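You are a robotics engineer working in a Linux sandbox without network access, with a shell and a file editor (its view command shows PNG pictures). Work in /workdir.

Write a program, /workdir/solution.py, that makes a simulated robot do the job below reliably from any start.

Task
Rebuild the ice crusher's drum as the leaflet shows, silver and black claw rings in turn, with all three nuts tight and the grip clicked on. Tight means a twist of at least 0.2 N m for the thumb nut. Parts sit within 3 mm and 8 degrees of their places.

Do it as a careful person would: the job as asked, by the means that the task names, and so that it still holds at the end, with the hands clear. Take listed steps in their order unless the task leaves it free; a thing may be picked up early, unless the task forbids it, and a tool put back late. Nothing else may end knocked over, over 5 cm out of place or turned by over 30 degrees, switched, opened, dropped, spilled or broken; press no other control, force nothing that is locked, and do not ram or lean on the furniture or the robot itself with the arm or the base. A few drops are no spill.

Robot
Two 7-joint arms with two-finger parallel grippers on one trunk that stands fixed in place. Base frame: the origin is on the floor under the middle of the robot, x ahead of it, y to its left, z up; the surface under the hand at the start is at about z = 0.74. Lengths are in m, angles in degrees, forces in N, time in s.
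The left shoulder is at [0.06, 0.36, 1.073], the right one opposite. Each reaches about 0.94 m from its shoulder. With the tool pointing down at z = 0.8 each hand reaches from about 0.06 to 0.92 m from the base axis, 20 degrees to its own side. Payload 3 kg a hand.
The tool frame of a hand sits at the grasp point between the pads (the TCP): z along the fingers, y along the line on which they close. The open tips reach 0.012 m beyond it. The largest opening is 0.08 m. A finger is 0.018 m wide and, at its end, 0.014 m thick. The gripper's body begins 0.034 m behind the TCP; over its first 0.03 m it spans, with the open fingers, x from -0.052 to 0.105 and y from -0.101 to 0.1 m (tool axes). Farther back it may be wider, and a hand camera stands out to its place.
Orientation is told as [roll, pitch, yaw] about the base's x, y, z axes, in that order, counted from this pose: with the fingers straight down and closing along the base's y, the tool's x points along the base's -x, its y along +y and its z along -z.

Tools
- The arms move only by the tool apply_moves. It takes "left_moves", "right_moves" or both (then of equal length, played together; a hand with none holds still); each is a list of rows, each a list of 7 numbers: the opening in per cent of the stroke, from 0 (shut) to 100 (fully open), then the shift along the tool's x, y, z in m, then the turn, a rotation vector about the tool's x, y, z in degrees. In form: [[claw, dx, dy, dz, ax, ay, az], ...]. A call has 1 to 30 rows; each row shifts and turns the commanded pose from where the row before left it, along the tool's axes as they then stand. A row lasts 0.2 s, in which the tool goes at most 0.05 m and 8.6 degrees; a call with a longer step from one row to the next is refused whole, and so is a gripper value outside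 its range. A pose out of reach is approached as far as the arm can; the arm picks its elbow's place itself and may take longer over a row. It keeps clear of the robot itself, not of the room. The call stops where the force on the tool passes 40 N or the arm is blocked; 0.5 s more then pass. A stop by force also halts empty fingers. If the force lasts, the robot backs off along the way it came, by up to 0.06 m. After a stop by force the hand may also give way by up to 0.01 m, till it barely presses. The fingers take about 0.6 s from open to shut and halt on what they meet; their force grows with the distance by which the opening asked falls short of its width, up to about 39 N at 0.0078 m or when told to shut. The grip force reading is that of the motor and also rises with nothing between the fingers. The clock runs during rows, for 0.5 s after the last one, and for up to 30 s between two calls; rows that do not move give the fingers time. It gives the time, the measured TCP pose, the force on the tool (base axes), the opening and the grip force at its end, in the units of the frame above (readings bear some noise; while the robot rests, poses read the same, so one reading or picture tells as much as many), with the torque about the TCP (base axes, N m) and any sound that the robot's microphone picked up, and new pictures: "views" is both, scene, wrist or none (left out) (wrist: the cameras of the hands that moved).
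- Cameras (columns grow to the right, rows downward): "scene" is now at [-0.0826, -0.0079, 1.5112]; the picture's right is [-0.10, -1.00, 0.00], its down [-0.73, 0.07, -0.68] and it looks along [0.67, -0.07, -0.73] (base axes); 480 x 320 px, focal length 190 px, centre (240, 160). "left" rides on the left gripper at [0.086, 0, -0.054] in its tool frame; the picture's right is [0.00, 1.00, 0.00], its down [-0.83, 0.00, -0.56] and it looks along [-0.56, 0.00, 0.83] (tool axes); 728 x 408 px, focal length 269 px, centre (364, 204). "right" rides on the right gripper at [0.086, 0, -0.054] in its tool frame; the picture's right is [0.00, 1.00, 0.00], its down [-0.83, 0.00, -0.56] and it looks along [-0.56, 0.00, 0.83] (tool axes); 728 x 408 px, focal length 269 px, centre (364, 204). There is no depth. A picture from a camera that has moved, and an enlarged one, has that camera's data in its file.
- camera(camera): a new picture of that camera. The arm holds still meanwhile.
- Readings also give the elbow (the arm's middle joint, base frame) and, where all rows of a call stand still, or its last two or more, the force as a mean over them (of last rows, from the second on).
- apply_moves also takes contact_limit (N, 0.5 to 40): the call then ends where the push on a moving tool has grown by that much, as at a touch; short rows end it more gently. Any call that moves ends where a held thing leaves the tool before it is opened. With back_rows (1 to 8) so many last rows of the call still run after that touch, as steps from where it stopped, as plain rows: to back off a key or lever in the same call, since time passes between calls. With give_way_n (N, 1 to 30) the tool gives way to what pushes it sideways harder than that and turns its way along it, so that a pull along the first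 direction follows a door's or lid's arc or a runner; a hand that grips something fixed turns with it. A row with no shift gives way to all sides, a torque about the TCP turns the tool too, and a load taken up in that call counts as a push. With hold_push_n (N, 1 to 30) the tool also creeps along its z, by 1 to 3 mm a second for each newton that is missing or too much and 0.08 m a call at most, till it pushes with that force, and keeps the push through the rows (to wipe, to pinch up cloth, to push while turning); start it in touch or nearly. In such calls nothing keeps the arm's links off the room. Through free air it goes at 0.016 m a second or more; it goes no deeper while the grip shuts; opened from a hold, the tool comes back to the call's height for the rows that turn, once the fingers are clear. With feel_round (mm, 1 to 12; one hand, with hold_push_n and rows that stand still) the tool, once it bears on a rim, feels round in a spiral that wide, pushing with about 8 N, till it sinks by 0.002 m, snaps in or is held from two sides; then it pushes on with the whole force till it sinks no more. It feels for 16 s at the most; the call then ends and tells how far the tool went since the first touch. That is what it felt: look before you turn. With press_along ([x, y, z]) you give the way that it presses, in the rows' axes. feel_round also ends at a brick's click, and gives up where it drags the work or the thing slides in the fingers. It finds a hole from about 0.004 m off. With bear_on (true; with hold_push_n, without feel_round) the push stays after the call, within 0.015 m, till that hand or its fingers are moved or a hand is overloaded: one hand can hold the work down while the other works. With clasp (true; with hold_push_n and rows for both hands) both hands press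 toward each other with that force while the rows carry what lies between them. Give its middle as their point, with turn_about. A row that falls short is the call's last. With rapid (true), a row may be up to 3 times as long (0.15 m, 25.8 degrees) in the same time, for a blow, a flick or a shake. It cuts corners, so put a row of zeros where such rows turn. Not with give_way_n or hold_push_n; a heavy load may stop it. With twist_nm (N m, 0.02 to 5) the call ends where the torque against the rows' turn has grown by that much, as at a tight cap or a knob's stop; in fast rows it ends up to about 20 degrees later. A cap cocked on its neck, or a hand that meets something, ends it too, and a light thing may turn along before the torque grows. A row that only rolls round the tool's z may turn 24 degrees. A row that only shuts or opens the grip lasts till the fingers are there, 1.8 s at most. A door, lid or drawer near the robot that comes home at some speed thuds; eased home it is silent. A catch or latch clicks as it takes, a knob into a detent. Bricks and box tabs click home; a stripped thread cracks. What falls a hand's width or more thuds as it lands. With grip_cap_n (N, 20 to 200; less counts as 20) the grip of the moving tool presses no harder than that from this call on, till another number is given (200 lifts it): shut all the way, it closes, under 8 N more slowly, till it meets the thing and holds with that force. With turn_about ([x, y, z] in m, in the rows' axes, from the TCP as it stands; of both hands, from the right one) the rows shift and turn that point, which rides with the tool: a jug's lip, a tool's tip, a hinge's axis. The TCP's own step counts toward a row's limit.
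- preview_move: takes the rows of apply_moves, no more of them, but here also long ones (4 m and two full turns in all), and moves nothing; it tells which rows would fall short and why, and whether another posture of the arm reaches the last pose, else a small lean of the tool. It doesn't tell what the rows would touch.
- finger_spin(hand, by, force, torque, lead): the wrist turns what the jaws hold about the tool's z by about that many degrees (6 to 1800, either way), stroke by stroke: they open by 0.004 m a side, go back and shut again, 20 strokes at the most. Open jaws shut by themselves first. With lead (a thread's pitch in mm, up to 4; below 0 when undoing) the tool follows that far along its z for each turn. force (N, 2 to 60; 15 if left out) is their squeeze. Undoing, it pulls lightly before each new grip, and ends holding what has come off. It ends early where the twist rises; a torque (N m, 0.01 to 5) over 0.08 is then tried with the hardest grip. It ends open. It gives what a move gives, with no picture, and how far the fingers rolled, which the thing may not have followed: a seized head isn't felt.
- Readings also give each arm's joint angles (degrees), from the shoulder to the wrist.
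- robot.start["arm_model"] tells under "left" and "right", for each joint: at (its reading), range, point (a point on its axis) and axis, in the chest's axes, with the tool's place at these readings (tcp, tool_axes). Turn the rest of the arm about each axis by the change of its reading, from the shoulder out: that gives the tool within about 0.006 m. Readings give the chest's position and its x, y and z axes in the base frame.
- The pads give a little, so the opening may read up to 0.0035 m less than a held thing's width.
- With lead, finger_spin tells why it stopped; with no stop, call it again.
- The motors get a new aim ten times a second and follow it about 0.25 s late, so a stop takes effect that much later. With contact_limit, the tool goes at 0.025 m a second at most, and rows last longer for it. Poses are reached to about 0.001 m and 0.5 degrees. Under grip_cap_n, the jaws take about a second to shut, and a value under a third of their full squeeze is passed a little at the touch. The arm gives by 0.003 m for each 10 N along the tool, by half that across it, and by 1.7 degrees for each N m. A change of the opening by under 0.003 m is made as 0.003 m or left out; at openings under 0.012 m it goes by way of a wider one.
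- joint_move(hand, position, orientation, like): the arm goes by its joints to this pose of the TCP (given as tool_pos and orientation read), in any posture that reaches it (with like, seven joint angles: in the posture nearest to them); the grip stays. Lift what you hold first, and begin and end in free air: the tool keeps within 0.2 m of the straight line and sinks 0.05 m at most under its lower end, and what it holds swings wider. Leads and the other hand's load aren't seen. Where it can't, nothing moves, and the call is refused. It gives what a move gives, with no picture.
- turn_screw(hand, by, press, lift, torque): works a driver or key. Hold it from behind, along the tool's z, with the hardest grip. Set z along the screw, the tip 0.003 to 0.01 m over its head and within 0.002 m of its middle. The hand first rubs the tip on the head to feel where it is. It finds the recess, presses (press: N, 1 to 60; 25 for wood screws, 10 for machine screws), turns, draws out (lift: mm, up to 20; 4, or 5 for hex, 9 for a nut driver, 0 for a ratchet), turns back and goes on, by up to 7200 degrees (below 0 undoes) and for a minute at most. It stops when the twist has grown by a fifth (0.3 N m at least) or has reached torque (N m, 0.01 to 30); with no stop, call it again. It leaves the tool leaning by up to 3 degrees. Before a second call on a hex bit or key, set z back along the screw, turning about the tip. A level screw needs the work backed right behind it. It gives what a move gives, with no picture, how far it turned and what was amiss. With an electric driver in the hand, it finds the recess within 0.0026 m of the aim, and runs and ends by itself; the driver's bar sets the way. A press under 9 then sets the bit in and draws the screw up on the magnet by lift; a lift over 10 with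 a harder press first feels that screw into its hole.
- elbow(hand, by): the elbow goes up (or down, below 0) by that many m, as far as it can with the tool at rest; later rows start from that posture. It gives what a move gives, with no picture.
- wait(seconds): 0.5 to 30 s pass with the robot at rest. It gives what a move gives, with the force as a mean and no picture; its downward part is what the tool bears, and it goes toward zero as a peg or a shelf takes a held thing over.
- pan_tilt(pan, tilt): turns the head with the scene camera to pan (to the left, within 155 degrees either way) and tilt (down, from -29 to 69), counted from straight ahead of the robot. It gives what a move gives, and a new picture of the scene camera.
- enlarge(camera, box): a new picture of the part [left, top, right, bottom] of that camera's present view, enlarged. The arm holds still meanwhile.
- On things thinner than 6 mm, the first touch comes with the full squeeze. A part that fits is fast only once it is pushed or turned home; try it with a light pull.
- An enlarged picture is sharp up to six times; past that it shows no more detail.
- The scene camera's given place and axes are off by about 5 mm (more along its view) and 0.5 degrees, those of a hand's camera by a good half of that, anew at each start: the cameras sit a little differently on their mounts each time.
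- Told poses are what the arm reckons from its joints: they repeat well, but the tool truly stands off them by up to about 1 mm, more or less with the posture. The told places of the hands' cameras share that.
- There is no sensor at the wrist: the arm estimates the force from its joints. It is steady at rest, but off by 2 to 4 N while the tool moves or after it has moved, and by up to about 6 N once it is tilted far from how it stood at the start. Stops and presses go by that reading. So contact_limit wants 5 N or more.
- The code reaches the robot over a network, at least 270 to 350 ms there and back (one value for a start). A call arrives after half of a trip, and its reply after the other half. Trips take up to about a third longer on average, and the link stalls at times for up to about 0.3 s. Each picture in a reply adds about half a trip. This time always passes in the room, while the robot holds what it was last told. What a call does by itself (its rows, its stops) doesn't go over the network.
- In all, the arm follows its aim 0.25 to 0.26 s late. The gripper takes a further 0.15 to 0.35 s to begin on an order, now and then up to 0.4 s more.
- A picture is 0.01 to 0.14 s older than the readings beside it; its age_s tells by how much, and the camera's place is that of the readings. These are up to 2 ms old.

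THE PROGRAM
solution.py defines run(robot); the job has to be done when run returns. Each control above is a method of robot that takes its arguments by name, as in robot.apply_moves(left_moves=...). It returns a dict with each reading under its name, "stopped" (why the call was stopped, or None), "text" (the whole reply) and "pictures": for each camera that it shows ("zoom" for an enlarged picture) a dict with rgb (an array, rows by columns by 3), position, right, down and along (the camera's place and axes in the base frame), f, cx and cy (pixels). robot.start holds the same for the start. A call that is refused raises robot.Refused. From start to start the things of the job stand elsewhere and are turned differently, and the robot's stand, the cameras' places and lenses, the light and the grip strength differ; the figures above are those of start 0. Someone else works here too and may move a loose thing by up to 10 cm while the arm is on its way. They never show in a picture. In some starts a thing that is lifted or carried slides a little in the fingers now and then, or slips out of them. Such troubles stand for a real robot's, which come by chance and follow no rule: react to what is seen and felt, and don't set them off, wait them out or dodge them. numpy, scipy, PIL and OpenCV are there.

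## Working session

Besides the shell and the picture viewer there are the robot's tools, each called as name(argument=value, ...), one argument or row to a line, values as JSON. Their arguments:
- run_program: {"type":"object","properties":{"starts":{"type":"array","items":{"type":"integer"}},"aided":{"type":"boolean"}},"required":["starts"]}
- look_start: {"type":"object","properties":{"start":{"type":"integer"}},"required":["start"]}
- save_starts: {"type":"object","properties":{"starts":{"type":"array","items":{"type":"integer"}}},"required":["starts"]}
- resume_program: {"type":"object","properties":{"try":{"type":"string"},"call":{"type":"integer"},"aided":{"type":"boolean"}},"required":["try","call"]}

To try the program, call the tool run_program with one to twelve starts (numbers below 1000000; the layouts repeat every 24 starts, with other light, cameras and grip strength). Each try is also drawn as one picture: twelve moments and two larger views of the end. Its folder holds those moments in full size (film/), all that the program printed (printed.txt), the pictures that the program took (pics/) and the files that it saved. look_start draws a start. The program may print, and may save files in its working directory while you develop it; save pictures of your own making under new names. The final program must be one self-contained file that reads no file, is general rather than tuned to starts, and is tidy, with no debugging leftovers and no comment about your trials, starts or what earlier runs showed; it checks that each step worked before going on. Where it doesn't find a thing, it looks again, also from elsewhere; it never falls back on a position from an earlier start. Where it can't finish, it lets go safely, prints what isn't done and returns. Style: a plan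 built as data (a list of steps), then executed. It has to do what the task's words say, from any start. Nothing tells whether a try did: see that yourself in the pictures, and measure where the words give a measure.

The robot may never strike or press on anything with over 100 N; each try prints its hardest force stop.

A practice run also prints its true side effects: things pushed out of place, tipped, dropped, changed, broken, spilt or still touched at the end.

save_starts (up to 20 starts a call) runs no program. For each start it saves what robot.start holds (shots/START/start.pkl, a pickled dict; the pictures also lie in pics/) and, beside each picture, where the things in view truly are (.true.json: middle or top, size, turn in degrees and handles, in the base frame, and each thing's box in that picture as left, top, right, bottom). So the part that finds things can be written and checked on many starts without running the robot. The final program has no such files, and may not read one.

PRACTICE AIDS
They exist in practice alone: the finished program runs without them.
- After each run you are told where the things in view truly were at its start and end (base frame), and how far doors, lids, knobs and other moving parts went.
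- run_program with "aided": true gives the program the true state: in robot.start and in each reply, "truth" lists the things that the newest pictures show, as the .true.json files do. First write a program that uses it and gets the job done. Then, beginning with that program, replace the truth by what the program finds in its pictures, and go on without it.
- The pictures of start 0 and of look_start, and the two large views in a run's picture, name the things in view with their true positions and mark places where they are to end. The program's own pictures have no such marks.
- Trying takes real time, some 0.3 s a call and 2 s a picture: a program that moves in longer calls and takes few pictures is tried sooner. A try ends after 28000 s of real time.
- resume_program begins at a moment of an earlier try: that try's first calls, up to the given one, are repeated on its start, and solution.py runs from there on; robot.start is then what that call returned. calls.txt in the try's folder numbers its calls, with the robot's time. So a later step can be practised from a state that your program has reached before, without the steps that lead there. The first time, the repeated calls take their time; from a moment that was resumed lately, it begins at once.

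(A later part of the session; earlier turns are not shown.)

```bash
cd /workdir && cat src/a_geom.py src/b_vision.py src/c_parts.py
```

```text
import heapq
import re
from contextlib import suppress
from copy import copy
from functools import cached_property, lru_cache
from itertools import islice, product
from typing import NamedTuple

import cv2
import numpy as np
from scipy.ndimage import binary_closing
from scipy.optimize import least_squares
from scipy.sparse.csgraph import connected_components
from scipy.spatial import cKDTree
from scipy.spatial.transform import Rotation

MM = 0.001
SHARP = np.cos(np.radians(22))
UP = np.array([0.0, 0.0, 1.0])


# ---------------------------------------------------------------- poses

def unit(v):
    v = np.asarray(v, float)
    return v / np.maximum(np.linalg.norm(v, axis=-1, keepdims=True), 1e-12)


def pose(rot=None, at=(0, 0, 0)):
    T = np.eye(4)
    if rot is not None:
        T[:3, :3] = rot
    T[:3, 3] = at
    return T


def shift(x=0.0, y=0.0, z=0.0):
    return pose(at=(x, y, z))


def turn(axis, degrees):
    return pose(Rotation.from_euler(axis, degrees, degrees=True).as_matrix())


def about(at, T):
    return shift(*at) @ T @ shift(*np.negative(at))


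def inv(T):
    return pose(T[:3, :3].T, -T[:3, :3].T @ T[:3, 3])


def put(T, points):
    return np.asarray(points, float) @ T[:3, :3].T + T[:3, 3]


def rotvec(R):
    return Rotation.from_matrix(R[:3, :3]).as_rotvec()


def nudged(T, step):
    """T shifted by step[:3] and turned by step[3:] about its own origin, in the outer axes."""
    return pose(Rotation.from_rotvec(step[3:6]).as_matrix() @ T[:3, :3], T[:3, 3] + step[:3])


def gap(T, S):
    """The step that takes S to T."""
    return np.r_[T[:3, 3] - S[:3, 3], rotvec(T[:3, :3] @ S[:3, :3].T)]


def apart(T, S):
    """Distance in m and angle in degrees between two poses."""
    step = gap(T, S)
    return np.linalg.norm(step[:3]), np.degrees(np.linalg.norm(step[3:]))


def angle(a, b):
    return np.degrees(np.arccos(np.clip(unit(a) @ unit(b), -1, 1)))


def heading(v):
    return np.degrees(np.arctan2(v[1], v[0]))


def wrap(degrees, period=360.0):
    return (degrees + period / 2) % period - period / 2


def scattered(points, count):
    """Indices of so many points, spread as far apart as can be."""
    chosen, distance = [], np.linalg.norm(points - points.mean(0), axis=1)
    for _ in range(count):
        chosen.append(distance.argmax())
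        distance = np.minimum(distance, np.linalg.norm(points - points[chosen[-1]], axis=1))
    return np.array(chosen)


def spread(shift_mm, tilt, spin=None, rise_mm=None):
    """Standard deviations of a pose, from mm and degrees."""
    rise_mm = shift_mm if rise_mm is None else rise_mm
    spin = tilt if spin is None else spin
    return np.r_[np.array([shift_mm, shift_mm, rise_mm]) * MM, np.radians([tilt, tilt, spin])]


# ---------------------------------------------------------------- shapes (drawn in mm)

def ngon(radius, sides=40, phase=0.0, at=(0, 0)):
    a = np.radians(phase + np.arange(sides) * 360.0 / sides)
    return np.c_[np.cos(a), np.sin(a)] * radius + at


def rounded(corners):
    """Outline through corners (x, y, radius), counter-clockwise."""
    corners, points = np.array(corners, float), []
    for before, here, after in zip(np.roll(corners, 1, 0), corners, np.roll(corners, -1, 0)):
        a, b, radius = unit(before[:2] - here[:2]), unit(after[:2] - here[:2]), here[2]
        if radius == 0:
            points.append(here[:2])
            continue
        half = np.arccos(a @ b) / 2
        centre = here[:2] + unit(a + b) * radius / np.sin(half)
        first, last = (heading(here[:2] + d * radius / np.tan(half) - centre) for d in (a, b))
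        arc = np.radians(first + np.linspace(0, 1, 8) * wrap(last - first))
        points += list(centre + radius * np.c_[np.cos(arc), np.sin(arc)])
    return np.array(points)


def box(x0, x1, y0, y1, radius=0):
    return rounded([(x1, y0, radius), (x1, y1, radius), (x0, y1, radius), (x0, y0, radius)])


def prism(outline, z0, z1):
    return [(z0, np.array(outline, float)), (z1, np.array(outline, float))]


def lathe(profile, sides=40, phase=0.0, at=(0, 0)):
    return [(z, ngon(radius, sides, phase, at)) for z, radius in profile]


class Shape:
    """A rigid part: lofted solids less lofted holes. It knows its edges and what it fills."""

    def __init__(self, solids, holes=(), cell=0.4, spacing=0.8, blank=()):
        self.cell = cell * MM
        corners = np.vstack([np.c_[o, np.full(len(o), z)] for s in [*solids, *blank] for z, o in s]) * MM
        self.low, self.high = corners.min(0), corners.max(0)
        self.middle = (self.low + self.high) / 2
        self.radius = np.linalg.norm(corners - self.middle, axis=1).max()
        self.origin = self.low - 2 * self.cell
        self.grid = np.zeros(np.ceil((self.high - self.origin) / self.cell).astype(int)[::-1] + 3, np.uint8)
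        for lofts, value in ((solids, 1), (blank, 1), (holes, 0)):
            for loft in lofts:
                self._paint(loft, value)
        rows = np.vstack([self._edges(s, 1, spacing) for s in solids] + [self._edges(h, -1, spacing) for h in holes])
        points, normals = rows[:, :3] * MM, rows[:, 6:12].reshape(-1, 2, 3)
        outside = ~self.fills(points + unit(normals.sum(1)) * 1.8 * self.cell)
        rows = rows[outside]
        self.points, self.tangents = rows[:, :3] * MM, rows[:, 3:6]
        self.sides = rows[:, 6:12].reshape(-1, 2, 3)
        self.sharp = (self.sides[:, 0] * self.sides[:, 1]).sum(1) < SHARP
        self.core = self.grid
        for axis in range(3):
            self.core = self.core & np.roll(self.core, 1, axis) & np.roll(self.core, -1, axis)
        stride = max(1, round(2.0 / cell))
        self.bulk = np.argwhere(self.core[::stride, ::stride, ::stride])[:, ::-1] * stride * self.cell + self.origin

    def _paint(self, loft, value):
        for k in range(len(self.grid)):
            z = (self.origin[2] + k * self.cell) / MM
            for (z0, a), (z1, b) in zip(loft, loft[1:]):
                if z0 <= z <= z1 and z1 > z0:
                    outline = ((a + (b - a) * (z - z0) / (z1 - z0)) * MM - self.origin[:2]) / self.cell
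                    cv2.fillPoly(self.grid[k], [np.round(outline * 16).astype(np.int32)], value, shift=4)

    @staticmethod
    def _edges(loft, sign, spacing):
        """Rows of point, tangent and the normals of the two faces that meet there."""
        levels = np.array([np.c_[o, np.full(len(o), z)] for z, o in loft])
        ahead = np.roll(levels, -1, 1)
        faces = sign * unit(np.cross(ahead[:-1] - levels[:-1], levels[1:] - levels[:-1]))
        cap = np.broadcast_to(UP, levels[:1].shape)
        bands = np.concatenate([-cap, faces, cap])
        starts, ends, left, right = (np.vstack([a.reshape(-1, 3), b.reshape(-1, 3)]) for a, b in (
            (levels, levels[:-1]), (ahead, levels[1:]), (bands[:-1], faces), (bands[1:], np.roll(faces, 1, 1))))
        counts = np.maximum(1, np.round(np.linalg.norm(ends - starts, axis=1) / spacing)).astype(int)
        edge = np.repeat(np.arange(len(counts)), counts)
        along = np.concatenate([(np.arange(n) + 0.5) / n for n in counts])[:, None]
        run = (ends - starts)[edge]
        rows = np.c_[starts[edge] + along * run, unit(run), left[edge], right[edge]]
        return rows if sign > 0 else rows[(left * right).sum(1)[edge] < SHARP]

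    def corners(self, margin):
        return np.stack(np.meshgrid(*zip(self.low - margin, self.high + margin)), -1).reshape(-1, 3)

    def fills(self, points, grid=None):
        grid = self.grid if grid is None else grid
        index = np.rint((points - self.origin) / self.cell).astype(np.int32)
        index = np.clip(index, 0, np.array(grid.shape[::-1]) - 1)
        return grid[index[..., 2], index[..., 1], index[..., 0]] > 0

    def hides(self, points, eye):
        """Which of the points this shape hides from the eye; all in its own frame."""
        rays = unit(eye - points)
        safe = np.where(np.abs(rays) < 1e-9, 1e-9, rays)
        a, b = (self.low - points) / safe, (self.high - points) / safe
        near, far = np.maximum(np.minimum(a, b).max(1), self.cell), np.maximum(a, b).min(1)
        hidden, hit = np.zeros(len(points), bool), far > near
        if hit.any():
            steps = int(min(110, (far - near)[hit].max() / self.cell / 1.5 + 2))
            depth = near[hit, None] + (far - near)[hit, None] * np.linspace(0, 1, steps)
            hidden[hit] = self.fills(points[hit, None] + rays[hit, None] * depth[..., None], self.core).any(1)
        return hidden

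    def outline(self, eye):
        """Indices of the edge points that show from the eye."""
        facing = (self.sides * unit(eye - self.points)[:, None]).sum(2)
        front = facing > 0
        shown = np.flatnonzero((front[:, 0] != front[:, 1]) | (self.sharp & front.all(1)))
        return shown[~self.hides(self.points[shown] + unit(self.sides[shown].sum(1)) * self.cell / 2, eye)]


# ---------------------------------------------------------------- pictures and edge fitting

def sample(image, pixels):
    flat = pixels.reshape(len(pixels), -1, 2).astype(np.float32)
    values = cv2.remap(image, flat, None, cv2.INTER_LINEAR, borderMode=cv2.BORDER_REPLICATE)
    return values.reshape(*pixels.shape[:-1], -1)


def edge_field(image, blur):
    """Cosine and sine of twice the edges' normal direction, of length 1 on a clear edge and 0 on none."""
    dx, dy = (cv2.Sobel(image, cv2.CV_32F, *order, scale=1 / 8) for order in ((1, 0), (0, 1)))
    power = cv2.GaussianBlur((dx * dx + dy * dy).sum(2), (0, 0), 1.0)
    field = np.dstack([(dx * dx - dy * dy).sum(2), 2 * (dx * dy).sum(2)]) / (power + 12)[..., None]
    return cv2.GaussianBlur(field, (0, 0), blur)


class View:
    """A picture with its camera's pose, and the known things (shape, pose) that may block it."""

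    def __init__(self, picture, mount=np.eye(4), blocks=()):
        axes = np.stack([picture["right"], picture["down"], picture["along"]], 1)
        self.told = pose(Rotation.from_matrix(axes).as_matrix(), picture["position"])
        self.camera = self.told @ mount
        self.f, self.centre = picture["f"], np.array([picture["cx"], picture["cy"]]) - 0.5
        self.rgb = np.ascontiguousarray(picture["rgb"])
        self.size = np.array(self.rgb.shape[1::-1])
        self.blocks = list(blocks)

    @property
    def eye(self):
        return self.camera[:3, 3]

    @cached_property
    def colours(self):
        """log2 of red to green, blue to green, and green, counted from the colour of the blue mat."""
        rgb = self.rgb.astype(np.float32) + 2
        red, green, blue = rgb.transpose(2, 0, 1)
        bluish = rgb[(blue > 1.15 * red) & (blue > green) & (green > 1.05 * red) & (green > 50)]
        tones = np.log2(rgb / np.median(bluish if len(bluish) > 2000 else rgb.reshape(-1, 3), axis=0))
        return (tones[..., [0, 2, 1]] - tones[..., 1:2] * [1, 1, 0]).astype(np.float32)

    def project(self, points):
        local = put(inv(self.camera), points)
        return local[..., :2] / np.maximum(local[..., 2:], 1e-3) * self.f + self.centre

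    def within(self, pixels, margin=3):
        return ((pixels >= margin) & (pixels < self.size - margin)).all(-1)

    def blocked(self, points, blocks=()):
        hidden = np.zeros(len(points), bool)
        for shape, T in [*self.blocks, *blocks]:
            back = inv(T)
            hidden |= shape.hides(put(back, points), put(back, self.eye))
        return hidden

    @lru_cache(maxsize=12)
    def smooth(self, blur):
        return cv2.GaussianBlur(np.sqrt(self.rgb.astype(np.float32) + 8) * 16, (0, 0), blur)

    @lru_cache(maxsize=12)
    def grain(self, blur):
        return edge_field(self.smooth(0.7), blur)


class Edges:
    """The edge points of a posed shape in one view, each with the picture's edges found across it."""

    def __init__(self, shape, T, view, reach, blocks=(), most=500):
        index = shape.outline(put(inv(T), view.eye))
        self.whole = max(len(index), 1)
        index = index[view.within(view.project(put(T, shape.points[index])))]
        stride = max(1.0, len(index) / most)
        index = index[np.arange(0, len(index) - 0.5, stride).astype(int)]
        index = index[~view.blocked(put(T, shape.points[index]), blocks)]
        points, tangents = put(T, shape.points[index]), shape.tangents[index] @ T[:3, :3].T
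        pixels = view.project(points)
        run = (view.project(points + tangents * 0.1 * MM) - pixels) / (0.1 * MM)
        self.scale = view.f / np.linalg.norm(put(T, shape.middle) - view.eye)
        keep = np.linalg.norm(run, axis=1) > 0.25 * self.scale
        self.view, self.index, self.points = view, index[keep], shape.points[index[keep]]
        self.seen = len(self.index) * stride / self.whole
        self.pixels, along = pixels[keep], unit(run[keep])
        self.normals = along[:, ::-1] * [1, -1]
        self.found = self._search(along, max(reach * self.scale, 2.0)) if keep.any() else np.zeros((0, 1))

    def _search(self, along, reach):
        step = max(0.5, reach / 20)
        across = np.arange(-np.ceil(reach / step) - 3, np.ceil(reach / step) + 3.5) * step
        lengthwise = np.array([-1.0, -0.5, 0.0, 0.5, 1.0]) * np.clip(0.5 * MM * self.scale, 1.0, 4.0)
        spots = (self.pixels[:, None, None] + self.normals[:, None, None] * across[None, :, None, None]
                 + along[:, None, None] * lengthwise[None, None, :, None])
        strips = sample(self.view.smooth(0.7 if step < 0.9 else 1.3), spots)
        lines = strips.mean(2)
        slope = np.linalg.norm(lines[:, 2:] - lines[:, :-2], axis=2) / (2 * step)
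        askew = np.linalg.norm(strips[:, 1:-1, 3:].mean(2) - strips[:, 1:-1, :2].mean(2), axis=2) / (1.5 * lengthwise[-1])
        a, b, c = slope[:, :-2], slope[:, 1:-1], slope[:, 2:]
        width = 2 * int(3 / step) + 1
        nearby = cv2.dilate(b, np.ones((1, width), np.uint8))
        peak = (b >= a) & (b > c) & (b > 1.6) & (b > 0.5 * nearby) & (b > 1.5 * askew[:, 1:-1])
        where = across[2:-2] + step * 0.5 * (a - c) / np.minimum(a - 2 * b + c, -1e-6)
        order = np.argsort(-np.where(peak, b, 0), axis=1)[:, :4]
        take = lambda values: np.take_along_axis(values, order, 1)
        self.strength = take(b)
        return np.where(take(peak), take(where), 1e4)

    def misses(self, T):
        """Distance (px) to the nearest edge found, its weight, and its derivative by the pose."""
        view, points = self.view, put(T, self.points)
        local = put(inv(view.camera), points)
        depth = np.maximum(local[:, 2:], 1e-3)
        moved = ((local[:, :2] / depth * view.f + view.centre - self.pixels) * self.normals).sum(1)
        misses = self.found - moved[:, None]
        rows, best = np.arange(len(points)), np.abs(misses).argmin(1)
        slope = np.c_[self.normals, -(self.normals * local[:, :2] / depth).sum(1)] * view.f / depth
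        slope = slope @ view.camera[:3, :3].T
        weight = np.clip(self.strength[rows, best] / 6.0, 0.2, 1.0) if len(rows) else np.zeros(0)
        return misses[rows, best], weight, np.c_[slope, np.cross(points - T[:3, 3], slope)]


def aligned(shape, T, views, ranges, blocks=(), step=1.0):
    """T shifted, by up to the ranges (mm) along the outer axes, to where the views show its edges best."""
    axes = [np.linspace(-r, r, 2 * int(np.ceil(r / step)) + 1) for r in ranges]
    shifts = np.stack(np.meshgrid(*axes), -1).reshape(-1, 3) * MM
    merit = -0.02 * ((shifts / (np.array(ranges) * MM + 1e-9)) ** 2).sum(1)
    for view in views:
        edges = Edges(shape, T, view, 0, blocks, 90)
        if len(edges.pixels):
            middle = put(T, shape.middle)
            moves = view.project(middle + shifts) - view.project(middle)
            field = sample(view.grain(max(0.5, round(step * MM * edges.scale) / 2)), edges.pixels[:, None] + moves)
            nx, ny = edges.normals.T[..., None]
            merit += (field[..., 0] * (nx * nx - ny * ny) + field[..., 1] * 2 * nx * ny).mean(0) / len(views)
    return shift(*shifts[merit.argmax()]) @ T


class Fit:
    """A shape's pose fitted to views.

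    score is the share of its shown edges that the pictures bear out, with the weakest direction counting half.
    """

    def __init__(self, shape, start, views, doubt, reaches=(3.0, 1.5, 0.7, 0.4), blocks=(), prior=None, most=500):
        self.shape, self.pose, self.views = shape, start.copy(), views
        prior = start if prior is None else prior
        pull = np.diag(1 / np.asarray(doubt) ** 2) if np.ndim(doubt) == 1 else np.linalg.inv(doubt)
        self.information = pull
        for reach in reaches:
            self.edges = [Edges(shape, self.pose, view, reach * MM, blocks, most) for view in views]
            for shrink in (1.0, 0.8, 0.6, 0.5, 0.4):
                matrix, push = pull.copy(), pull @ gap(prior, self.pose)
                for edges in self.edges:
                    miss, weight, slope = edges.misses(self.pose)
                    band = max(reach * MM * edges.scale * shrink, 1.2)
                    weight = weight * np.clip(1 - (miss / band) ** 2, 0, 1) ** 2 / (band * 0.6) ** 2
                    weight *= min(1.0, 150 / max(len(miss), 1))
                    matrix += slope.T @ (slope * weight[:, None])
                    push += slope.T @ (weight * miss)
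                self.pose = nudged(self.pose, np.linalg.solve(matrix, push))
                self.information = matrix
        hits = np.concatenate([np.abs(e.misses(self.pose)[0]) < max(1.0, 0.22 * MM * e.scale) for e in self.edges])
        across = (np.vstack([e.normals for e in self.edges]) @ ngon(1, 16)[:8].T) ** 4
        shares = across[hits].sum(0) / np.maximum(across.sum(0), 6)
        self.score = (shares.mean() + shares.min()) / 2
        self.seen = max(e.seen for e in self.edges)


# ---------------------------------------------------------------- the parts

def ring_shape(phase):
    claw = np.array([(6.25, 11.45), (7.95, 19.6), (3.1, 29.0), (-8.25, 33.2), (-5.2, 24.6), (-5.85, 10.8)])
    star = np.vstack([claw @ turn("z", phase + a)[:2, :2].T for a in range(0, 360, 60)])
    return Shape([prism(star, 0, 5), lathe([(5, 13.05), (13.4, 13.05), (14, 12.45)])],
                 [lathe([(0, 9.4), (0.8, 8.5), (14, 8.5)], 6, 30)])


def rod_holes(x, top):
    return [lathe([(0, 5.4), (0.8, 4.6), (top, 4.6)], at=(x, y)) for y in (-30, 30)]


def comb_shape():
    tooth = rounded([(-8, 15.8, 0), (-30.7, 4, 1), (-30.7, -3.9, 1), (-8, -9.7, 0)])
    return Shape([prism(box(-8, 8, -38, 38, 6.1), 0, 14), prism(tooth, 6.9, 11.6)], rod_holes(0, 14))


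def plate_shape():
    half = [(56, 39, 6.2), (38, 39, 4.2), (38, 20, 4.2), (-20, 20, 10)]
    outline = rounded(half + [(x, -y, r) for x, y, r in half[::-1]])
    return Shape([prism(outline, 0, 10)], rod_holes(47, 10) + [lathe([(0, 10.3), (10, 10.3)])])


def bush_shape():
    return Shape([lathe([(-9, 9), (-8, 10), (0, 10)]), lathe([(0, 14), (13, 14)])],
                 [lathe([(-9, 7.3), (-8.1, 6.4), (13, 6.4)])])


def nut_shape():
    return Shape([lathe([(0, 12.6), (1.1, 13.7), (10.9, 13.7), (12, 12.6)])], [lathe([(0, 4.35), (12, 4.35)])])


def crank_shape():
    arm = rounded([(-9, 7.2, 0), (-89.6, 8.9, 8.1), (-89.6, -8.9, 8.1), (-9, -7.2, 0)])
    return Shape([prism(arm, 0, 9), lathe([(0, 12), (18, 12)]), lathe([(9, 4), (27.3, 4), (29.7, 2.5)], at=(-80, 0))],
                 [lathe([(0, 6.37), (18, 6.37)], 4, 45)])


def grip_shape():
    return Shape([lathe([(0, 9), (4, 11), (34, 11), (40, 8)])], [lathe([(0, 5.3), (1, 4.3), (22, 4.3)])])


def base_shape():
    rods = [lathe([(0, 4), (103.8, 4), (105.5, 3)], at=(47, y)) for y in (-30, 30)]
    shaft = [lathe([(0, 8.1), (82, 8.1), (84, 6.65)], 6, 30), lathe([(84, 6), (106.8, 6), (107.8, 5)]),
             lathe([(107.8, 5.87), (125.4, 5.87)], 4, 45), lathe([(125.4, 4), (135.8, 4), (137.5, 3)])]
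    return Shape([prism(box(-54.8, 69.7, -49.6, 49.6, 1.5), -14, 0), *rods, *shaft], cell=0.6)


def pads_shape(opening):
    """Both finger ends, drawn with z along the closing line."""
    side = rounded([(8.8, -12, 4.6), (8.8, 5.45, 0), (-8.8, 5.45, 0), (-8.8, -12, 4.6)])
    slab = lambda outline, a, b: [prism(outline, *np.sort(sign * (opening / MM / 2 + np.array([a, b])))) for sign in (1, -1)]
    return Shape(slab(side, 0, 9.5) + slab(side, 9.5, 14.3), blank=slab(box(-10, 10, 5.2, 8), 8.5, 16))


def finger_shape(pad):
    """The finger on the tool's +y side, from its pad's face; with pad False, only what lies behind the pad."""
    stem = [(-36, box(-11, 11, 14, 26.5)), (-21, box(-11, 11, 14, 26.5)), (-5, box(-9.5, 9.5, 7.5, 15))]
    end = [(-6, box(-9.4, 9.4, -0.5, 15)), (9, box(-9.4, 9.4, -0.5, 15)), (12.6, box(-7, 7, -0.5, 15))]
    return Shape([stem, end] if pad else [stem], cell=0.5, spacing=50)


FINGER, FINGER_STEM = finger_shape(True), finger_shape(False)
PADS_IN_TOOL = pose([[1, 0, 0], [0, 0, 1], [0, -1, 0]])
BASE = base_shape()
```

```bash
cd /workdir && cat src/d_hand.py src/e_find.py
```

```text
# ---------------------------------------------------------------- a hand

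DOWN = pose(np.diag([-1.0, 1.0, -1.0]))
CAMERA_IN_TOOL = pose(Rotation.from_matrix([[0, -0.8268, -0.5625], [1, 0, 0], [0, -0.5625, 0.8268]]).as_matrix(),
                      (0.086, 0, -0.054))
STROKE = 0.08
WRIST, REACH = 0.21, 0.808      # how far the wrist is behind the TCP, and how far it gets from the shoulder
FELL_SHORT = "it fell short"
EASY_JOINTS, EASY_SPANS = np.array([(0, 15, 0, 100, 0, 90, -45), (120, 90, 40, 65, 150, 70, 150)])


class Trouble(Exception):
    """A step did not go as it should."""


def upright(at, spin=0.0, lean=(0, 0, 0)):
    """A tool pose: pointing down, spun about the vertical, then leaned by a rotation vector (degrees)."""
    return pose(Rotation.from_rotvec(lean, degrees=True).as_matrix(), at) @ turn("z", spin) @ DOWN


def spin_and_lean(T):
    axis = np.cross(-UP, T[:3, 2])
    lean = unit(axis) * angle(-UP, T[:3, 2])
    level = Rotation.from_rotvec(-lean, degrees=True).as_matrix() @ T[:3, :3]
    return heading(-level[:, 0]), lean


BODY = np.array([(-22, 22, -101, 101, -64, -34), (-32, 32, -104, 104, -130, -64), (-53, -22, -16, 16, -90, -44),
                 (22, 69, -22, 22, -110, -50), (69, 105, -22, 22, -110, -36), (-50, 50, -50, 50, -230, -110)]) * MM
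FINGER_BOXES = np.array([(-9, 9, 0, 14.5, -6, 9), (-6, 6, 0, 14.5, 9, 12), (-10, 10, 7, 21, -14, -5),
                         (-11, 11, 10, 27, -36, -14)]) * MM
FINGER_END = np.array(list(product((-9, 9), (0, 14.5), (3, 11)))) * MM


def hand_boxes(opening):
    """The hand as boxes in its tool frame, each a lower and an upper corner."""
    finger = FINGER_BOXES + np.array([0, 0, 1, 1, 0, 0]) * opening / 2
    boxes = np.vstack([BODY, finger, finger[:, [0, 1, 3, 2, 4, 5]] * (1, 1, -1, -1, 1, 1)])
    return boxes[:, ::2], boxes[:, 1::2]


def clearance(tool, opening, points, sweep=0.0, far=0.02):
    """How far the points keep from a hand that has come so far along its axis; below 0 inside it."""
    low, high = hand_boxes(opening)
    low, local, room = low - (0, 0, sweep), put(inv(tool), points), far
    for group in (slice(0, len(BODY)), slice(len(BODY), None)):
        near = local[((local > low[group].min(0) - far) & (local < high[group].max(0) + far)).all(1), None]
        beyond = np.maximum(low[group] - near, near - high[group])
        room = (np.linalg.norm(np.maximum(beyond, 0), axis=2) + np.minimum(beyond.max(2), 0)).min(initial=room)
    return room


def hand_points(opening):
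    """Points on the faces of the gripper, in its tool frame."""
    faces = []
    for low, high in zip(*hand_boxes(opening)):
        spacing = 4 * MM if low[2] > -0.04 else 8 * MM
        axes = [np.linspace(a, b, int((b - a) / spacing) + 2) for a, b in zip(low, high)]
        grid = np.stack(np.meshgrid(*axes), -1).reshape(-1, 3)
        faces.append(grid[((grid == low) | (grid == high)).any(1) & (grid[:, 2] > -0.13)])
    return np.vstack(faces)


class Hand:
    """One arm with its gripper and camera."""

    def __init__(self, robot, side):
        self.robot, self.side = robot, side
        self.sign = 1 if side == "left" else -1
        self.chest, self.model = np.array(robot.start["chest position"]), robot.start["arm_model"][side]
        self.shoulder = self.chest + self.model["point"][0]
        self.rest, self.mount, self.clicked = upright((0.40, 0.42 * self.sign, 1.03)), np.eye(4), False
        self.load = None        # the part last taken, with its pose in the tool's frame
        self.heights = []       # at which this hand's camera has seen the base
        self.offering = False   # whether it points sideways, toward the other hand
        self.read(robot.start)
        self.aim, self.opening = self.pose.copy(), STROKE
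        picture = robot.start["pictures"][side]
        self.lens = {name: picture[name] for name in ("f", "cx", "cy")}
        self.frame = np.array(picture["rgb"].shape[1::-1])

    def call(self, control, **arguments):
        try:
            return getattr(self.robot, control)(**arguments)
        except self.robot.Refused as refusal:
            raise Trouble(f"{control} was refused: {refusal}") from None

    def read(self, reply):
        value = lambda name: reply[f"{self.side}_{name}"]
        self.reply = reply
        self.pose = pose(Rotation.from_euler("xyz", value("orientation"), degrees=True).as_matrix(),
                         value("tool_pos")) @ DOWN
        self.width, self.force = value("grip_width"), np.array(value("ft_force"))
        self.joints = np.array(value("joint angles"))
        self.clicked |= bool(re.search(r"heard:.*(snap|click)", reply["text"]))
        return reply

    @property
    def holding(self):
        return self.opening == 0 and self.width > 4 * MM

    @property
    def carried(self):
        """Where the held part is."""
        return self.pose @ self.load.pose

    @property
    def parked(self):
        return apart(self.aim, self.rest)[0] < 0.02

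    def unwound(self, T, bias=0.0):
        """T's spin, counted so that the wrist reaches it without passing its stop."""
        middle = heading(T[:3, 3] - self.shoulder) - 45 * self.sign + bias
        return middle + wrap(spin_and_lean(T)[0] - middle)

    def strain(self, T):
        """How near the wrist's stop this pose is: 0 in mid range, 1 at the stop."""
        return abs(self.unwound(T) - heading(T[:3, 3] - self.shoulder) + 45 * self.sign) / 164

    def stretch(self, T):
        """How near the end of the arm's reach this pose is: 0 well within it, 1 at the end."""
        return max(0.0, np.linalg.norm(put(T, (0, 0, -WRIST)) - self.shoulder) - REACH + 0.038) / 0.038

    def effort(self, T):
        return self.strain(T) ** 2 + self.stretch(T) ** 2

    def tool_at(self, joints):
        turns = Rotation.from_rotvec(self.model["axis"] * (joints - self.model["at"])[:, None], degrees=True).as_matrix()
        T = shift(*self.chest)
        for point, R in zip(self.model["point"], turns):
            T = T @ pose(R, point - R @ point)
        return T @ pose(np.transpose(self.model["tool_axes"]), self.model["tcp"])

    def posture(self, T):
        """The cost and the joint angles of the easiest way to hold this pose: elbow up, far from the stops."""
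        def misfit(joints):
            return np.r_[gap(self.tool_at(joints), T) * np.repeat((200, 40), 3), ((joints - EASY_JOINTS) / EASY_SPANS) ** 2]

        fits = [least_squares(misfit, EASY_JOINTS + (0, 0, 0, 0, 0, 0, roll), bounds=np.transpose(self.model["range"]),
                              x_scale=30, ftol=1e-3, max_nfev=40) for roll in (-90, 90)]
        best = min(fits, key=lambda fit: fit.cost)
        return best.cost, best.x

    def path(self, goals, step, turn_step):
        """Poses from the present aim through the goals, with lean and spin changing evenly."""
        poses, spin = [self.aim], self.unwound(self.aim, self.sign * (self.joints[6] + 45) / 2)
        for goal in goals:
            distance, degrees = apart(poses[-1], goal)
            first = np.r_[poses[-1][:3, 3], spin, spin_and_lean(poses[-1])[1]]
            spin = self.unwound(goal) if degrees > 30 else spin + wrap(spin_and_lean(goal)[0] - spin)
            change = np.r_[goal[:3, 3], spin, spin_and_lean(goal)[1]] - first
            swing = abs(change[3]) + np.linalg.norm(change[4:])
            for t in np.linspace(0, 1, int(np.ceil(max(distance / step, swing / turn_step) - 1e-6)) + 1)[1:]:
                now = first + t * change
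                poses.append(upright(now[:3], now[3], now[4:]))
        return poses

    def rows(self, goals, step, turn_step):
        poses = self.path(goals, step, turn_step)
        changes = [inv(a) @ b for a, b in zip(poses, poses[1:])] or [np.eye(4)]
        return np.array([[100 * self.opening / STROKE, *T[:3, 3], *np.degrees(rotvec(T))] for T in changes]).tolist()

    def still(self, count):
        return [[100 * self.opening / STROKE] + [0.0] * 6] * count

    def reaches(self, *goals):
        """Whether the arm can follow this path from where it stands."""
        try:
            reply = self.robot.preview_move(**{self.side + "_moves": self.rows(goals, 0.3, 45)[:30]})
        except self.robot.Refused:
            return False
        return "every row is in reach" in reply["text"]

    def send(self, rows, **options):
        for first in range(0, len(rows), 30):
            reply = self.read(self.call("apply_moves", **{self.side + "_moves": rows[first:first + 30]}, **options))
            if reply["stopped"]:
                break
        return reply["stopped"]

    def move(self, *goals, opening=None, step=0.04, settle=0, **options):
        """Go through the goals; returns why the move was stopped, or None."""
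        if opening is not None:
            self.opening = float(np.clip(opening, 0, STROKE))
        for leg in [goals] if options else [goals, goals[-1:]]:
            stopped = self.send(self.rows(leg, step, 8.0) + self.still(settle), **options)
            distance, degrees = apart(self.pose, goals[-1])
            if not stopped and distance < 2.5 * MM and degrees < 2:
                self.aim = nudged(goals[-1], 0.25 * gap(self.pose, goals[-1]))
                return None
            self.aim = self.pose.copy()
            if stopped:
                return stopped
        return FELL_SHORT

    def sweep(self, *goals, opening=None):
        """A long move through free air, in stages with the elbow lifted after each; returns as move does."""
        poses = self.path(goals, 0.039, 7.8)
        turns = [angle(a[:3, 2], b[:3, 2]) + apart(a, b)[1] / 4 for a, b in zip(poses, poses[1:])]
        stages = np.cumsum([0, *turns]) // 34
        for stage in np.unique(stages):
            stopped = self.move(*np.array(poses)[stages == stage], opening=opening, settle=1)
            if stopped and stopped != FELL_SHORT:
                break
            self.lift_elbow()
        return stopped

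    def swing(self, goal, joints):
        """Go by the joints to this pose, in the posture nearest to these angles; returns as move does."""
        orientation = Rotation.from_matrix((goal @ DOWN)[:3, :3]).as_euler("xyz", degrees=True)
        reply = self.read(self.call("joint_move", hand=self.side, position=goal[:3, 3].tolist(),
                                    orientation=orientation.tolist(), like=joints.tolist()))
        self.aim = self.pose.copy()
        return reply["stopped"]

    def push(self, newtons, *goals, **options):
        """Press straight down with this force, for a moment or while going slowly through the goals."""
        self.send(self.rows(goals, 1 * MM, 1.0) if goals else self.still(8), hold_push_n=newtons,
                  press_along=(-UP @ self.pose[:3, :3]).tolist(), **options)
        self.aim = self.pose.copy()

    def spin(self, degrees, pitch, torque):
        """Turn the nut between the fingers along its thread; tells whether the twist ended that."""
        reply = self.read(self.call("finger_spin", hand=self.side, by=degrees, force=40, torque=torque,
                                    lead=float(np.copysign(pitch / MM, degrees))))
        self.aim = self.pose.copy()
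        self.opening = 0.0 if reply[self.side + "_finger_force"] > 10 else min(self.width, STROKE)
        return bool(re.search("twist|too hard", reply["stopped"] or ""))

    def lift_elbow(self):
        """Turning the wrist swings the elbow aside, where it could meet a wall or bring the shoulder to its stop."""
        outward = self.sign * (self.reply[self.side + "_elbow"][1] - self.shoulder[1])
        if outward > 0.07 or abs(self.joints[2]) > 25 and angle(self.pose[:3, 2], -UP) < 50:
            self.read(self.call("elbow", hand=self.side, by=0.25))

    def jaws(self, opening):
        self.opening = float(np.clip(opening, 0, STROKE))
        self.send(self.still(1))
        return self.width

    def fingers(self, finger=FINGER, tool=None):
        tool = self.pose if tool is None else tool
        return [(finger, tool @ turn("z", a) @ shift(y=self.width / 2)) for a in (0, 180)]

    def look(self, points=None, blocks=(), zoom=6.0):
        """A picture from the hand's camera, enlarged as far as it still holds the points."""
        if points is None:
            picture = self.call("camera", camera=self.side)["pictures"][self.side]
        else:
            local = put(inv(self.pose @ CAMERA_IN_TOOL @ self.mount), points)
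            pixels = local[:, :2] / np.maximum(local[:, 2:], 0.02) * self.lens["f"] + (self.lens["cx"], self.lens["cy"])
            low, high = np.clip(pixels.min(0), 0, self.frame), np.clip(pixels.max(0), 0, self.frame)
            half = self.frame / 2 * np.clip(((high - low) / self.frame).max(), 1 / zoom, 1)
            centre = np.clip((low + high) / 2, half, self.frame - half)
            corners = [int(round(v)) for v in (*(centre - half), *(centre + half))]
            picture = self.call("enlarge", camera=self.side, box=corners)["pictures"]["zoom"]
        view = View(picture, self.mount)
        view.tool = view.told @ inv(CAMERA_IN_TOOL)
        view.blocks = [*blocks, *self.fingers(tool=view.tool)]
        return view

    def look_at(self, shape, T, margin, blocks=()):
        return self.look(put(T, shape.corners(margin)), blocks)

    def calibrate(self):
        """Find how the camera truly sits on the hand from a picture of the finger ends; tells whether that worked."""
        pads = pads_shape(self.jaws(0.036))
        self.mount = np.eye(4)
        view = self.look_at(pads, self.pose @ PADS_IN_TOOL, 10 * MM)
        view.camera, view.blocks = CAMERA_IN_TOOL, self.fingers(FINGER_STEM, np.eye(4))
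        starts = [aligned(pads, shift(*CAMERA_IN_TOOL[:3, 2] * depth) @ PADS_IN_TOOL, [view], (12, 10, 0), step=0.5)
                  for depth in np.arange(-15, 16, 2.5) * MM]
        fit = max((Fit(pads, start, [view], spread(4, 0.3), (1.5, 0.7, 0.4), prior=PADS_IN_TOOL, most=300)
                   for start in starts), key=lambda f: f.score)
        self.mount = inv(CAMERA_IN_TOOL) @ PADS_IN_TOOL @ inv(fit.pose) @ CAMERA_IN_TOOL
        return fit.score > 0.55


# ---------------------------------------------------------------- finding parts

TABLE, MAT, NEST = 0.740, 0.012, 0.011
CELL, LEVEL, BINS = 1.25 * MM, 4 * MM, 8
LEVEL_POSE, UPSIDE_DOWN, ON_SIDE = np.eye(4), turn("x", 180), turn("x", 90)


def tilts(degrees, directions):
    return [turn("z", a) @ turn("x", d) @ turn("z", -a) for d in degrees for a in directions]


def propped(period):
    """Every tilt, about 25 degrees apart, for a shape with this symmetry."""
    return [T for d in range(22, 170, 23) for T in tilts([d], np.arange(0, period, 26 / np.sin(np.radians(d))))]


class Kind:
    """A sort of part.

    period is its symmetry about its own axis, lies lists the ways it may rest with the likelier ones first,
    twins are turns that a picture may confuse with the true pose, and tint bounds its colour against the mat's,
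    as log2 of red to green, blue to green, and green.
< truncated lines 303-337 >
...turn("z", a)) for a in (-6, -3, 3, 6, 174, 177, 180, 183, 186)])
PLATE = Kind("top plate", plate_shape(), 360, 1.1, TEAL, [[LEVEL_POSE], tilts([14], EIGHT_WAYS), []])
CRANK = Kind("crank", crank_shape(), 360, 1.05, METAL,
             [[LEVEL_POSE], tilts([9], (90, 270)) + tilts([18], EIGHT_WAYS), tilts([90], (0, 180))])
COMB = Kind("comb", comb_shape(), 360, 1.2, METAL, [[LEVEL_POSE], tilts([18], EIGHT_WAYS), [UPSIDE_DOWN, turn("y", 90)]],
            [turn("z", 180), about((0, 0, 0.007), UPSIDE_DOWN)])
RING = Kind("ring", BLACK, 60, 0.85, [(-0.3, 0.9), (-0.9, 0.5), (-6, 2)],
            [[LEVEL_POSE], tilts([18], (0, 30)), [UPSIDE_DOWN] + tilts([158], (0, 30))])
NUT = Kind("nut", nut_shape(), ROUND, 1.4, [(0.8, 5), (-1, 0.5), (-4, 1)], [[LEVEL_POSE], tilts([25, 45, 65], [0]), [ON_SIDE]])
BUSH = Kind("bush", bush_shape(), ROUND, 1.35, [(0, 1.3), (-3, -0.15), (-2.5, 2)],
            [[LEVEL_POSE, UPSIDE_DOWN], tilts([25, 45, 135, 155], [0]), tilts([70, 90], [0])],
            [about((0, 0, 0.002), UPSIDE_DOWN)])
GRIP = Kind("grip", grip_shape(), ROUND, 1.05, [(-0.4, 0.7), (-0.7, 0.4), (-7, -0.6)],
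            [[ON_SIDE], tilts([68, 112], [0]), [LEVEL_POSE, UPSIDE_DOWN]], [about((0, 0, 0.02), UPSIDE_DOWN)])


class Sheet:
    """A view's edge directions and colours, laid out on level planes at and above a place."""

    def __init__(self, view, place, extents):
        self.view, self.floor, self.rim = view, place[2], int(0.1 / CELL)
        axes = [middle + np.arange(-extent, extent, CELL) for middle, extent in zip(place, extents)]
        self.spots = np.stack(np.meshgrid(*axes, indexing="ij"), -1)
        self.planes, self.tints = {}, {}

    def pixels(self, level):
        height = np.full((*self.spots.shape[:2], 1), self.floor + level * LEVEL)
        return self.view.project(np.concatenate([self.spots, height], -1))

    def edges(self, level):
        if level not in self.planes:
            pixels = self.pixels(level)
            field = edge_field(sample(self.view.smooth(0.7), pixels), 0.7) * self.view.within(pixels)[..., None]
            self.planes[level] = [np.pad((100 * field @ np.float32([np.cos(a), -np.sin(a)])).astype(np.int16), self.rim)
                                  for a in np.arange(BINS) * 2 * np.pi / BINS]
        return self.planes[level]

    def tinted(self, kind):
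        if kind not in self.tints:
            colours = sample(self.view.colours, self.pixels(2))
            fits = ((colours > kind.tint[0]) & (colours < kind.tint[1])).all(2)
            self.tints[kind] = np.pad(200 * (fits.astype(np.int16) - 1), self.rim)
        return self.tints[kind]

    def matches(self, kind, stage, most):
        """The best places, as (score, pose), for this kind in the lies of one stage."""
        rows, columns = self.spots.shape[:2]
        best, which, poses = np.zeros((rows, columns), np.int16), np.zeros((rows, columns), np.int16), []
        for lie, points, directions, inner, spins in kind.stencil(stage):
            planes = [self.edges(level) for level in np.rint(points[:, 2] / LEVEL).astype(int)]
            for spin in spins:
                spun = turn("z", spin)
                cells = np.rint(put(spun, np.vstack([points, inner]))[:, :2] / CELL).astype(int) + self.rim
                bins = np.rint((directions + np.radians(spin)) / np.pi * BINS).astype(int) % BINS
                layers = [plane[k] for plane, k in zip(planes, bins)] + [self.tinted(kind)] * len(inner)
                total = np.zeros_like(best)
                for layer, (i, j) in zip(layers, cells):
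                    total += layer[i:i + rows, j:j + columns]
                which[total > best] = len(poses)
                np.maximum(best, total, out=best)
                poses.append(spun @ lie)
        found = []
        while len(found) < most and best.max() > 700:
            i, j = np.unravel_index(best.argmax(), best.shape)
            found.append((best[i, j] / 4800, shift(*self.spots[i, j], self.floor) @ poses[which[i, j]]))
            cv2.circle(best, (int(j), int(i)), int(12 * MM / CELL), 0, -1)
        return found


class Part:
    """A part as it was seen."""

    def __init__(self, kind, T, shape=None, merit=0.0):
        self.kind, self.pose, self.shape, self.merit, self.darkest = kind, T, shape or kind.shape, merit, 0.0

    @property
    def middle(self):
        return put(self.pose, self.shape.middle)

    def shade(self, view):
        """How bright a ring's claws are against the mat."""
        claws = ngon(0.021, 6, 27 + 30 * (self.shape is SILVER)) @ np.eye(2, 3) + 0.004 * UP
        return np.median(sample(view.colours, view.project(put(self.pose, claws)))[:, 2])

    def dye(self, black):
        """Make this a black or a silver ring: their claws stand differently to the bore."""
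        shape = BLACK if black else SILVER
        if self.kind is RING and shape is not self.shape:
            self.pose, self.shape = self.pose @ turn("z", 30), shape

    def points(self):
        return put(self.pose, np.vstack([self.shape.bulk, self.shape.points[::5]]))

    @property
    def foot(self):
        points = put(self.pose, self.shape.points)
        return points[points[:, 2].argmin()]

    def settle(self):
        """Stand the part on the table or on the mat. A round one is spun till its x axis is level."""
        foot = self.foot[2]
        if foot < TABLE + MAT + 5 * MM:
            self.pose = shift(z=TABLE + MAT * (foot > TABLE + MAT / 2) - foot) @ self.pose
        if self.kind.period == ROUND:
            across = np.cross(UP, self.pose[:3, 2])
            self.pose = self.pose @ turn("z", heading((across if across @ across > 0.02 else (1, 0, 0)) @ self.pose[:3, :3]))

    def overlaps(self, other):
        if np.linalg.norm(self.middle - other.middle) > self.shape.radius + other.shape.radius:
            return False
        distances = cKDTree(other.points() * (1, 1, 0.4)).query(self.points() * (1, 1, 0.4))[0]
        cleat = other.kind is STAND and self.middle[2] < other.pose[2, 3] - 2 * MM and (distances < NEST).mean() > 0.7
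        return cleat or (distances < 1.8 * MM).mean() > 0.35


def clear_views(views, point):
    """The views that show the point, the nearest first."""
    showing = [view for view in views if view.within(view.project(point), 15) and not view.blocked(point[None])[0]]
    return sorted(showing, key=lambda view: np.linalg.norm(view.eye - point))


def levelled(T, pivot, may_lie=True):
    """T turned about the pivot till its axis is upright or, if it may and that is nearer, level."""
    axis = T[:3, 2]
    aim = unit(axis * (1, 1, 0) if may_lie and abs(axis[2]) < 0.7 else np.copysign(UP, axis[2]))
    return about(pivot, pose(Rotation.align_vectors([aim], [axis])[0].as_matrix())) @ T


def best_lie(shape, starts, views, ranges, reaches):
    """The best fit from any of the starts. A tilted pose has to fit clearly better than a level one."""
    def fitted(T, tilt):
        start = aligned(shape, T, views, ranges, step=reaches[0] / 2.5)
        return Fit(shape, start, views, spread(5, tilt, 6, ranges[2] + 0.4), reaches, most=200)

    free = max((fitted(T, 0.4 if shape is BASE and T is not starts[0] else 7) for T in starts), key=lambda fit: fit.score)
    level = levelled(free.pose, put(free.pose, shape.middle))
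    if apart(level, free.pose)[1] > 16:
        return free
    return max(fitted(level, 0.4), free, key=lambda fit: fit.score - 0.05 * (fit is free))


def confirmed(kind, T, likeness, views, others):
    """The part that a match stands for, with its pose fitted to the nearest views; None if they don't bear it out.

    Above the mat it has to rest on one of the others.
    """
    shape, showing = kind.shape, clear_views(views, put(T, kind.shape.middle))
    if len(showing) < 2:
        return None
    views = [showing[0], *showing[1:5][-2:]]
    fit = best_lie(shape, [T @ twin for twin in kind.twins], views, (6, 6, 8), (3, 2, 1.2))
    part = Part(kind, fit.pose, merit=fit.score + likeness)
    rests = lambda: any(cKDTree(other.points()).query(part.points())[0].min() < 5 * MM for other in others)
    if fit.score < 0.45 or part.foot[2] < TABLE - 6 * MM or part.foot[2] > TABLE + MAT + 7 * MM and not rests():
        return None
    if kind is RING:
        part.darkest = min(part.shade(view) for view in showing[:8])
    part.settle()
    return part


def searches(views, places):
    """Ever wider searches, each as the stages of lies to try, a penalty and the sheets."""
    for stage, penalty in enumerate((0.0, 0.05, 0.15)):
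        yield [stage], penalty, (Sheet(view, (*view.eye[:2] + (0.07, 0), TABLE + MAT / 2), (0.23, 0.28)) for view in views[1::2])
    for stages, penalty in (([0, 1, 2], 0.1), ([3], 0.2)):
        yield stages, penalty, (Sheet(view, place, (0.13, 0.13)) for place in places for view in clear_views(views, place + 0.14 * UP)[:6:2])


def best_of(candidates, wanted, known):
    found = []
    for part in sorted(candidates, key=lambda p: -p.merit):
        room = sum(other.kind is part.kind for other in found) < wanted.get(part.kind, 0)
        if room and not any(part.overlaps(other) for other in [*found, *known]):
            found.append(part)
    return found


def find_parts(views, wanted, known=(), earlier=(), places=()):
    """Up to the wanted number of each kind, apart from the known parts.

    It first looks where the parts were earlier. Odd lies, and the heights of the given places, are tried where needed.
    """
    for part in earlier:
        part.dye(True)
    candidates = [confirmed(part.kind, part.pose, -0.45, views, [*earlier, *known]) for part in earlier]
    found = best_of(filter(None, candidates), wanted, known)
    for stages, penalty, sheets in searches(views, places):
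        matches = {kind: [] for kind, count in wanted.items()
                   if sum(part.kind is kind and part.merit > 0 for part in found) < count}
        for sheet in sheets if matches else ():
            for kind, stage in product(matches, stages):
                matches[kind] += sheet.matches(kind, stage, wanted[kind] + 2)
        for kind in matches:
            sure, tries = [part for part in found if part.merit > 0], 3 * wanted[kind] + 6
            for likeness, T in sorted(matches[kind], key=lambda match: -match[0]):
                if tries and not any(Part(kind, T).overlaps(other) for other in [*sure, *known]):
                    part, tries = confirmed(kind, T, likeness - kind.sure - penalty, views, [*found, *earlier, *known]), tries - 1
                    candidates.append(part)
                    sure += [part] if part and part.merit > 0 else []
            found = best_of(filter(None, candidates), wanted, known)
    return found


def on_blue(view, pixels):
    return (np.abs(sample(view.colours, pixels)) < (0.13, 0.13, 0.9)).all(-1)


def find_mat(views):
    """Points that cover the top of the mat."""
    spots = np.stack(np.meshgrid(np.arange(0.2, 1.1, 2 * MM), np.arange(-0.7, 0.7, 2 * MM), [TABLE + MAT]), -1)[:, :, 0]
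    blue, seen = np.zeros(spots.shape[:2]), np.zeros(spots.shape[:2])
    for view in views:
        pixels = view.project(spots)
        near = view.within(pixels) & (np.linalg.norm(spots - view.eye, axis=2) < 0.46)
        blue += near & on_blue(view, pixels)
        seen += near
    mask = cv2.morphologyEx((blue > 0.5 * seen).astype(np.uint8), cv2.MORPH_OPEN, np.ones((7, 7), np.uint8))
    outlines = cv2.findContours(mask, cv2.RETR_EXTERNAL, cv2.CHAIN_APPROX_SIMPLE)[0]
    if outlines:
        mask[:] = 0
        cv2.fillPoly(mask, [np.rint(cv2.boxPoints(cv2.minAreaRect(max(outlines, key=cv2.contourArea)))).astype(np.int32)], 1)
    return spots[mask > 0]


def stereo(first, second, parts):
    """Points of whatever stands up from the table in two neighbouring views, less the parts and the fingers."""
    if put(inv(first.camera), second.eye)[0] < 0:
        first, second = second, first
    lens = np.array([[first.f, 0, first.centre[0]], [0, first.f, first.centre[1]], [0, 0, 1]])
    between, size = inv(second.camera) @ first.camera, tuple(int(n) for n in first.size)
    *frames, depths = cv2.stereoRectify(lens, None, lens, None, size, between[:3, :3].copy(), between[:3, 3:].copy())[:5]
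    maps = [cv2.initUndistortRectifyMap(lens, None, frames[k], frames[k + 2], size, cv2.CV_32FC1) for k in (0, 1)]
    pair = [cv2.copyMakeBorder(cv2.remap(cv2.GaussianBlur(view.rgb, (0, 0), 0.7), *grid, cv2.INTER_LINEAR),
                               0, 0, 144, 0, cv2.BORDER_CONSTANT) for view, grid in zip((first, second), maps)]
    matcher = cv2.StereoSGBM_create(16, 128, 5, P1=600, P2=3600, disp12MaxDiff=1, uniquenessRatio=15,
                                    speckleWindowSize=50, speckleRange=1, mode=cv2.STEREO_SGBM_MODE_HH)
    disparity = matcher.compute(*pair)[:, 144:].astype(np.float32) / 16
    points = put(first.camera, cv2.reprojectImageTo3D(disparity, depths)[disparity >= 16] @ frames[0])
    points = points[(points[:, 2] > TABLE + MAT + 5 * MM) & (np.linalg.norm(points - first.eye, axis=1) < 0.48)]
    for view in (first, second):
        known = np.zeros(first.size[::-1], np.uint8)
        for things, width in ((view.blocks, 25), ([(part.shape, part.pose) for part in parts], 13)):
            pixels = view.project(np.vstack([put(T, np.vstack([shape.bulk, shape.points])) for shape, T in things]))
            marks = np.zeros_like(known)
            marks[tuple(pixels[view.within(pixels, 0)].astype(int).T[::-1])] = 1
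            known |= cv2.dilate(marks, np.ones((width, width), np.uint8))
        points = points[view.within(view.project(points))]
        column, row = view.project(points).astype(int).T
        points = points[known[row, column] == 0]
    return points


def find_clutter(pairs, parts, mat, cell=5 * MM):
    """Points on everything else that stands on the table. Those on the smooth mat and those afloat are false."""
    seen = [np.unique(np.floor(stereo(*pair, parts) / cell), axis=0, return_counts=True) for pair in pairs]
    clouds = [(cells[counts >= 3] + 0.5) * cell for cells, counts in seen]
    points = np.unique(np.vstack(clouds), axis=0)
    witnesses = sum(cKDTree(cloud).query(points)[0] < 2.5 * cell for cloud in clouds if len(cloud))
    neighbours = cKDTree(points).query_ball_point(points, 4 * cell, return_length=True)
    see_through = sum(view.within(view.project(points)) & on_blue(view, view.project(points)) for view, _ in pairs)
    off_mat = cKDTree(mat[:, :2]).query(points[:, :2])[0] > cell
    points = points[off_mat & (see_through < 2) & ((witnesses >= 2) & (neighbours >= 6) | (neighbours >= 30))]
    tree = cKDTree(points)
    count, thing = connected_components(tree.sparse_distance_matrix(tree, 3 * cell))
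    foot, size = np.full(count, np.inf), np.bincount(thing, minlength=count)
    np.minimum.at(foot, thing, points[:, 2] - TABLE)
    return points[((foot < 0.04) | (foot < 0.13) & (size >= 25))[thing]]
```

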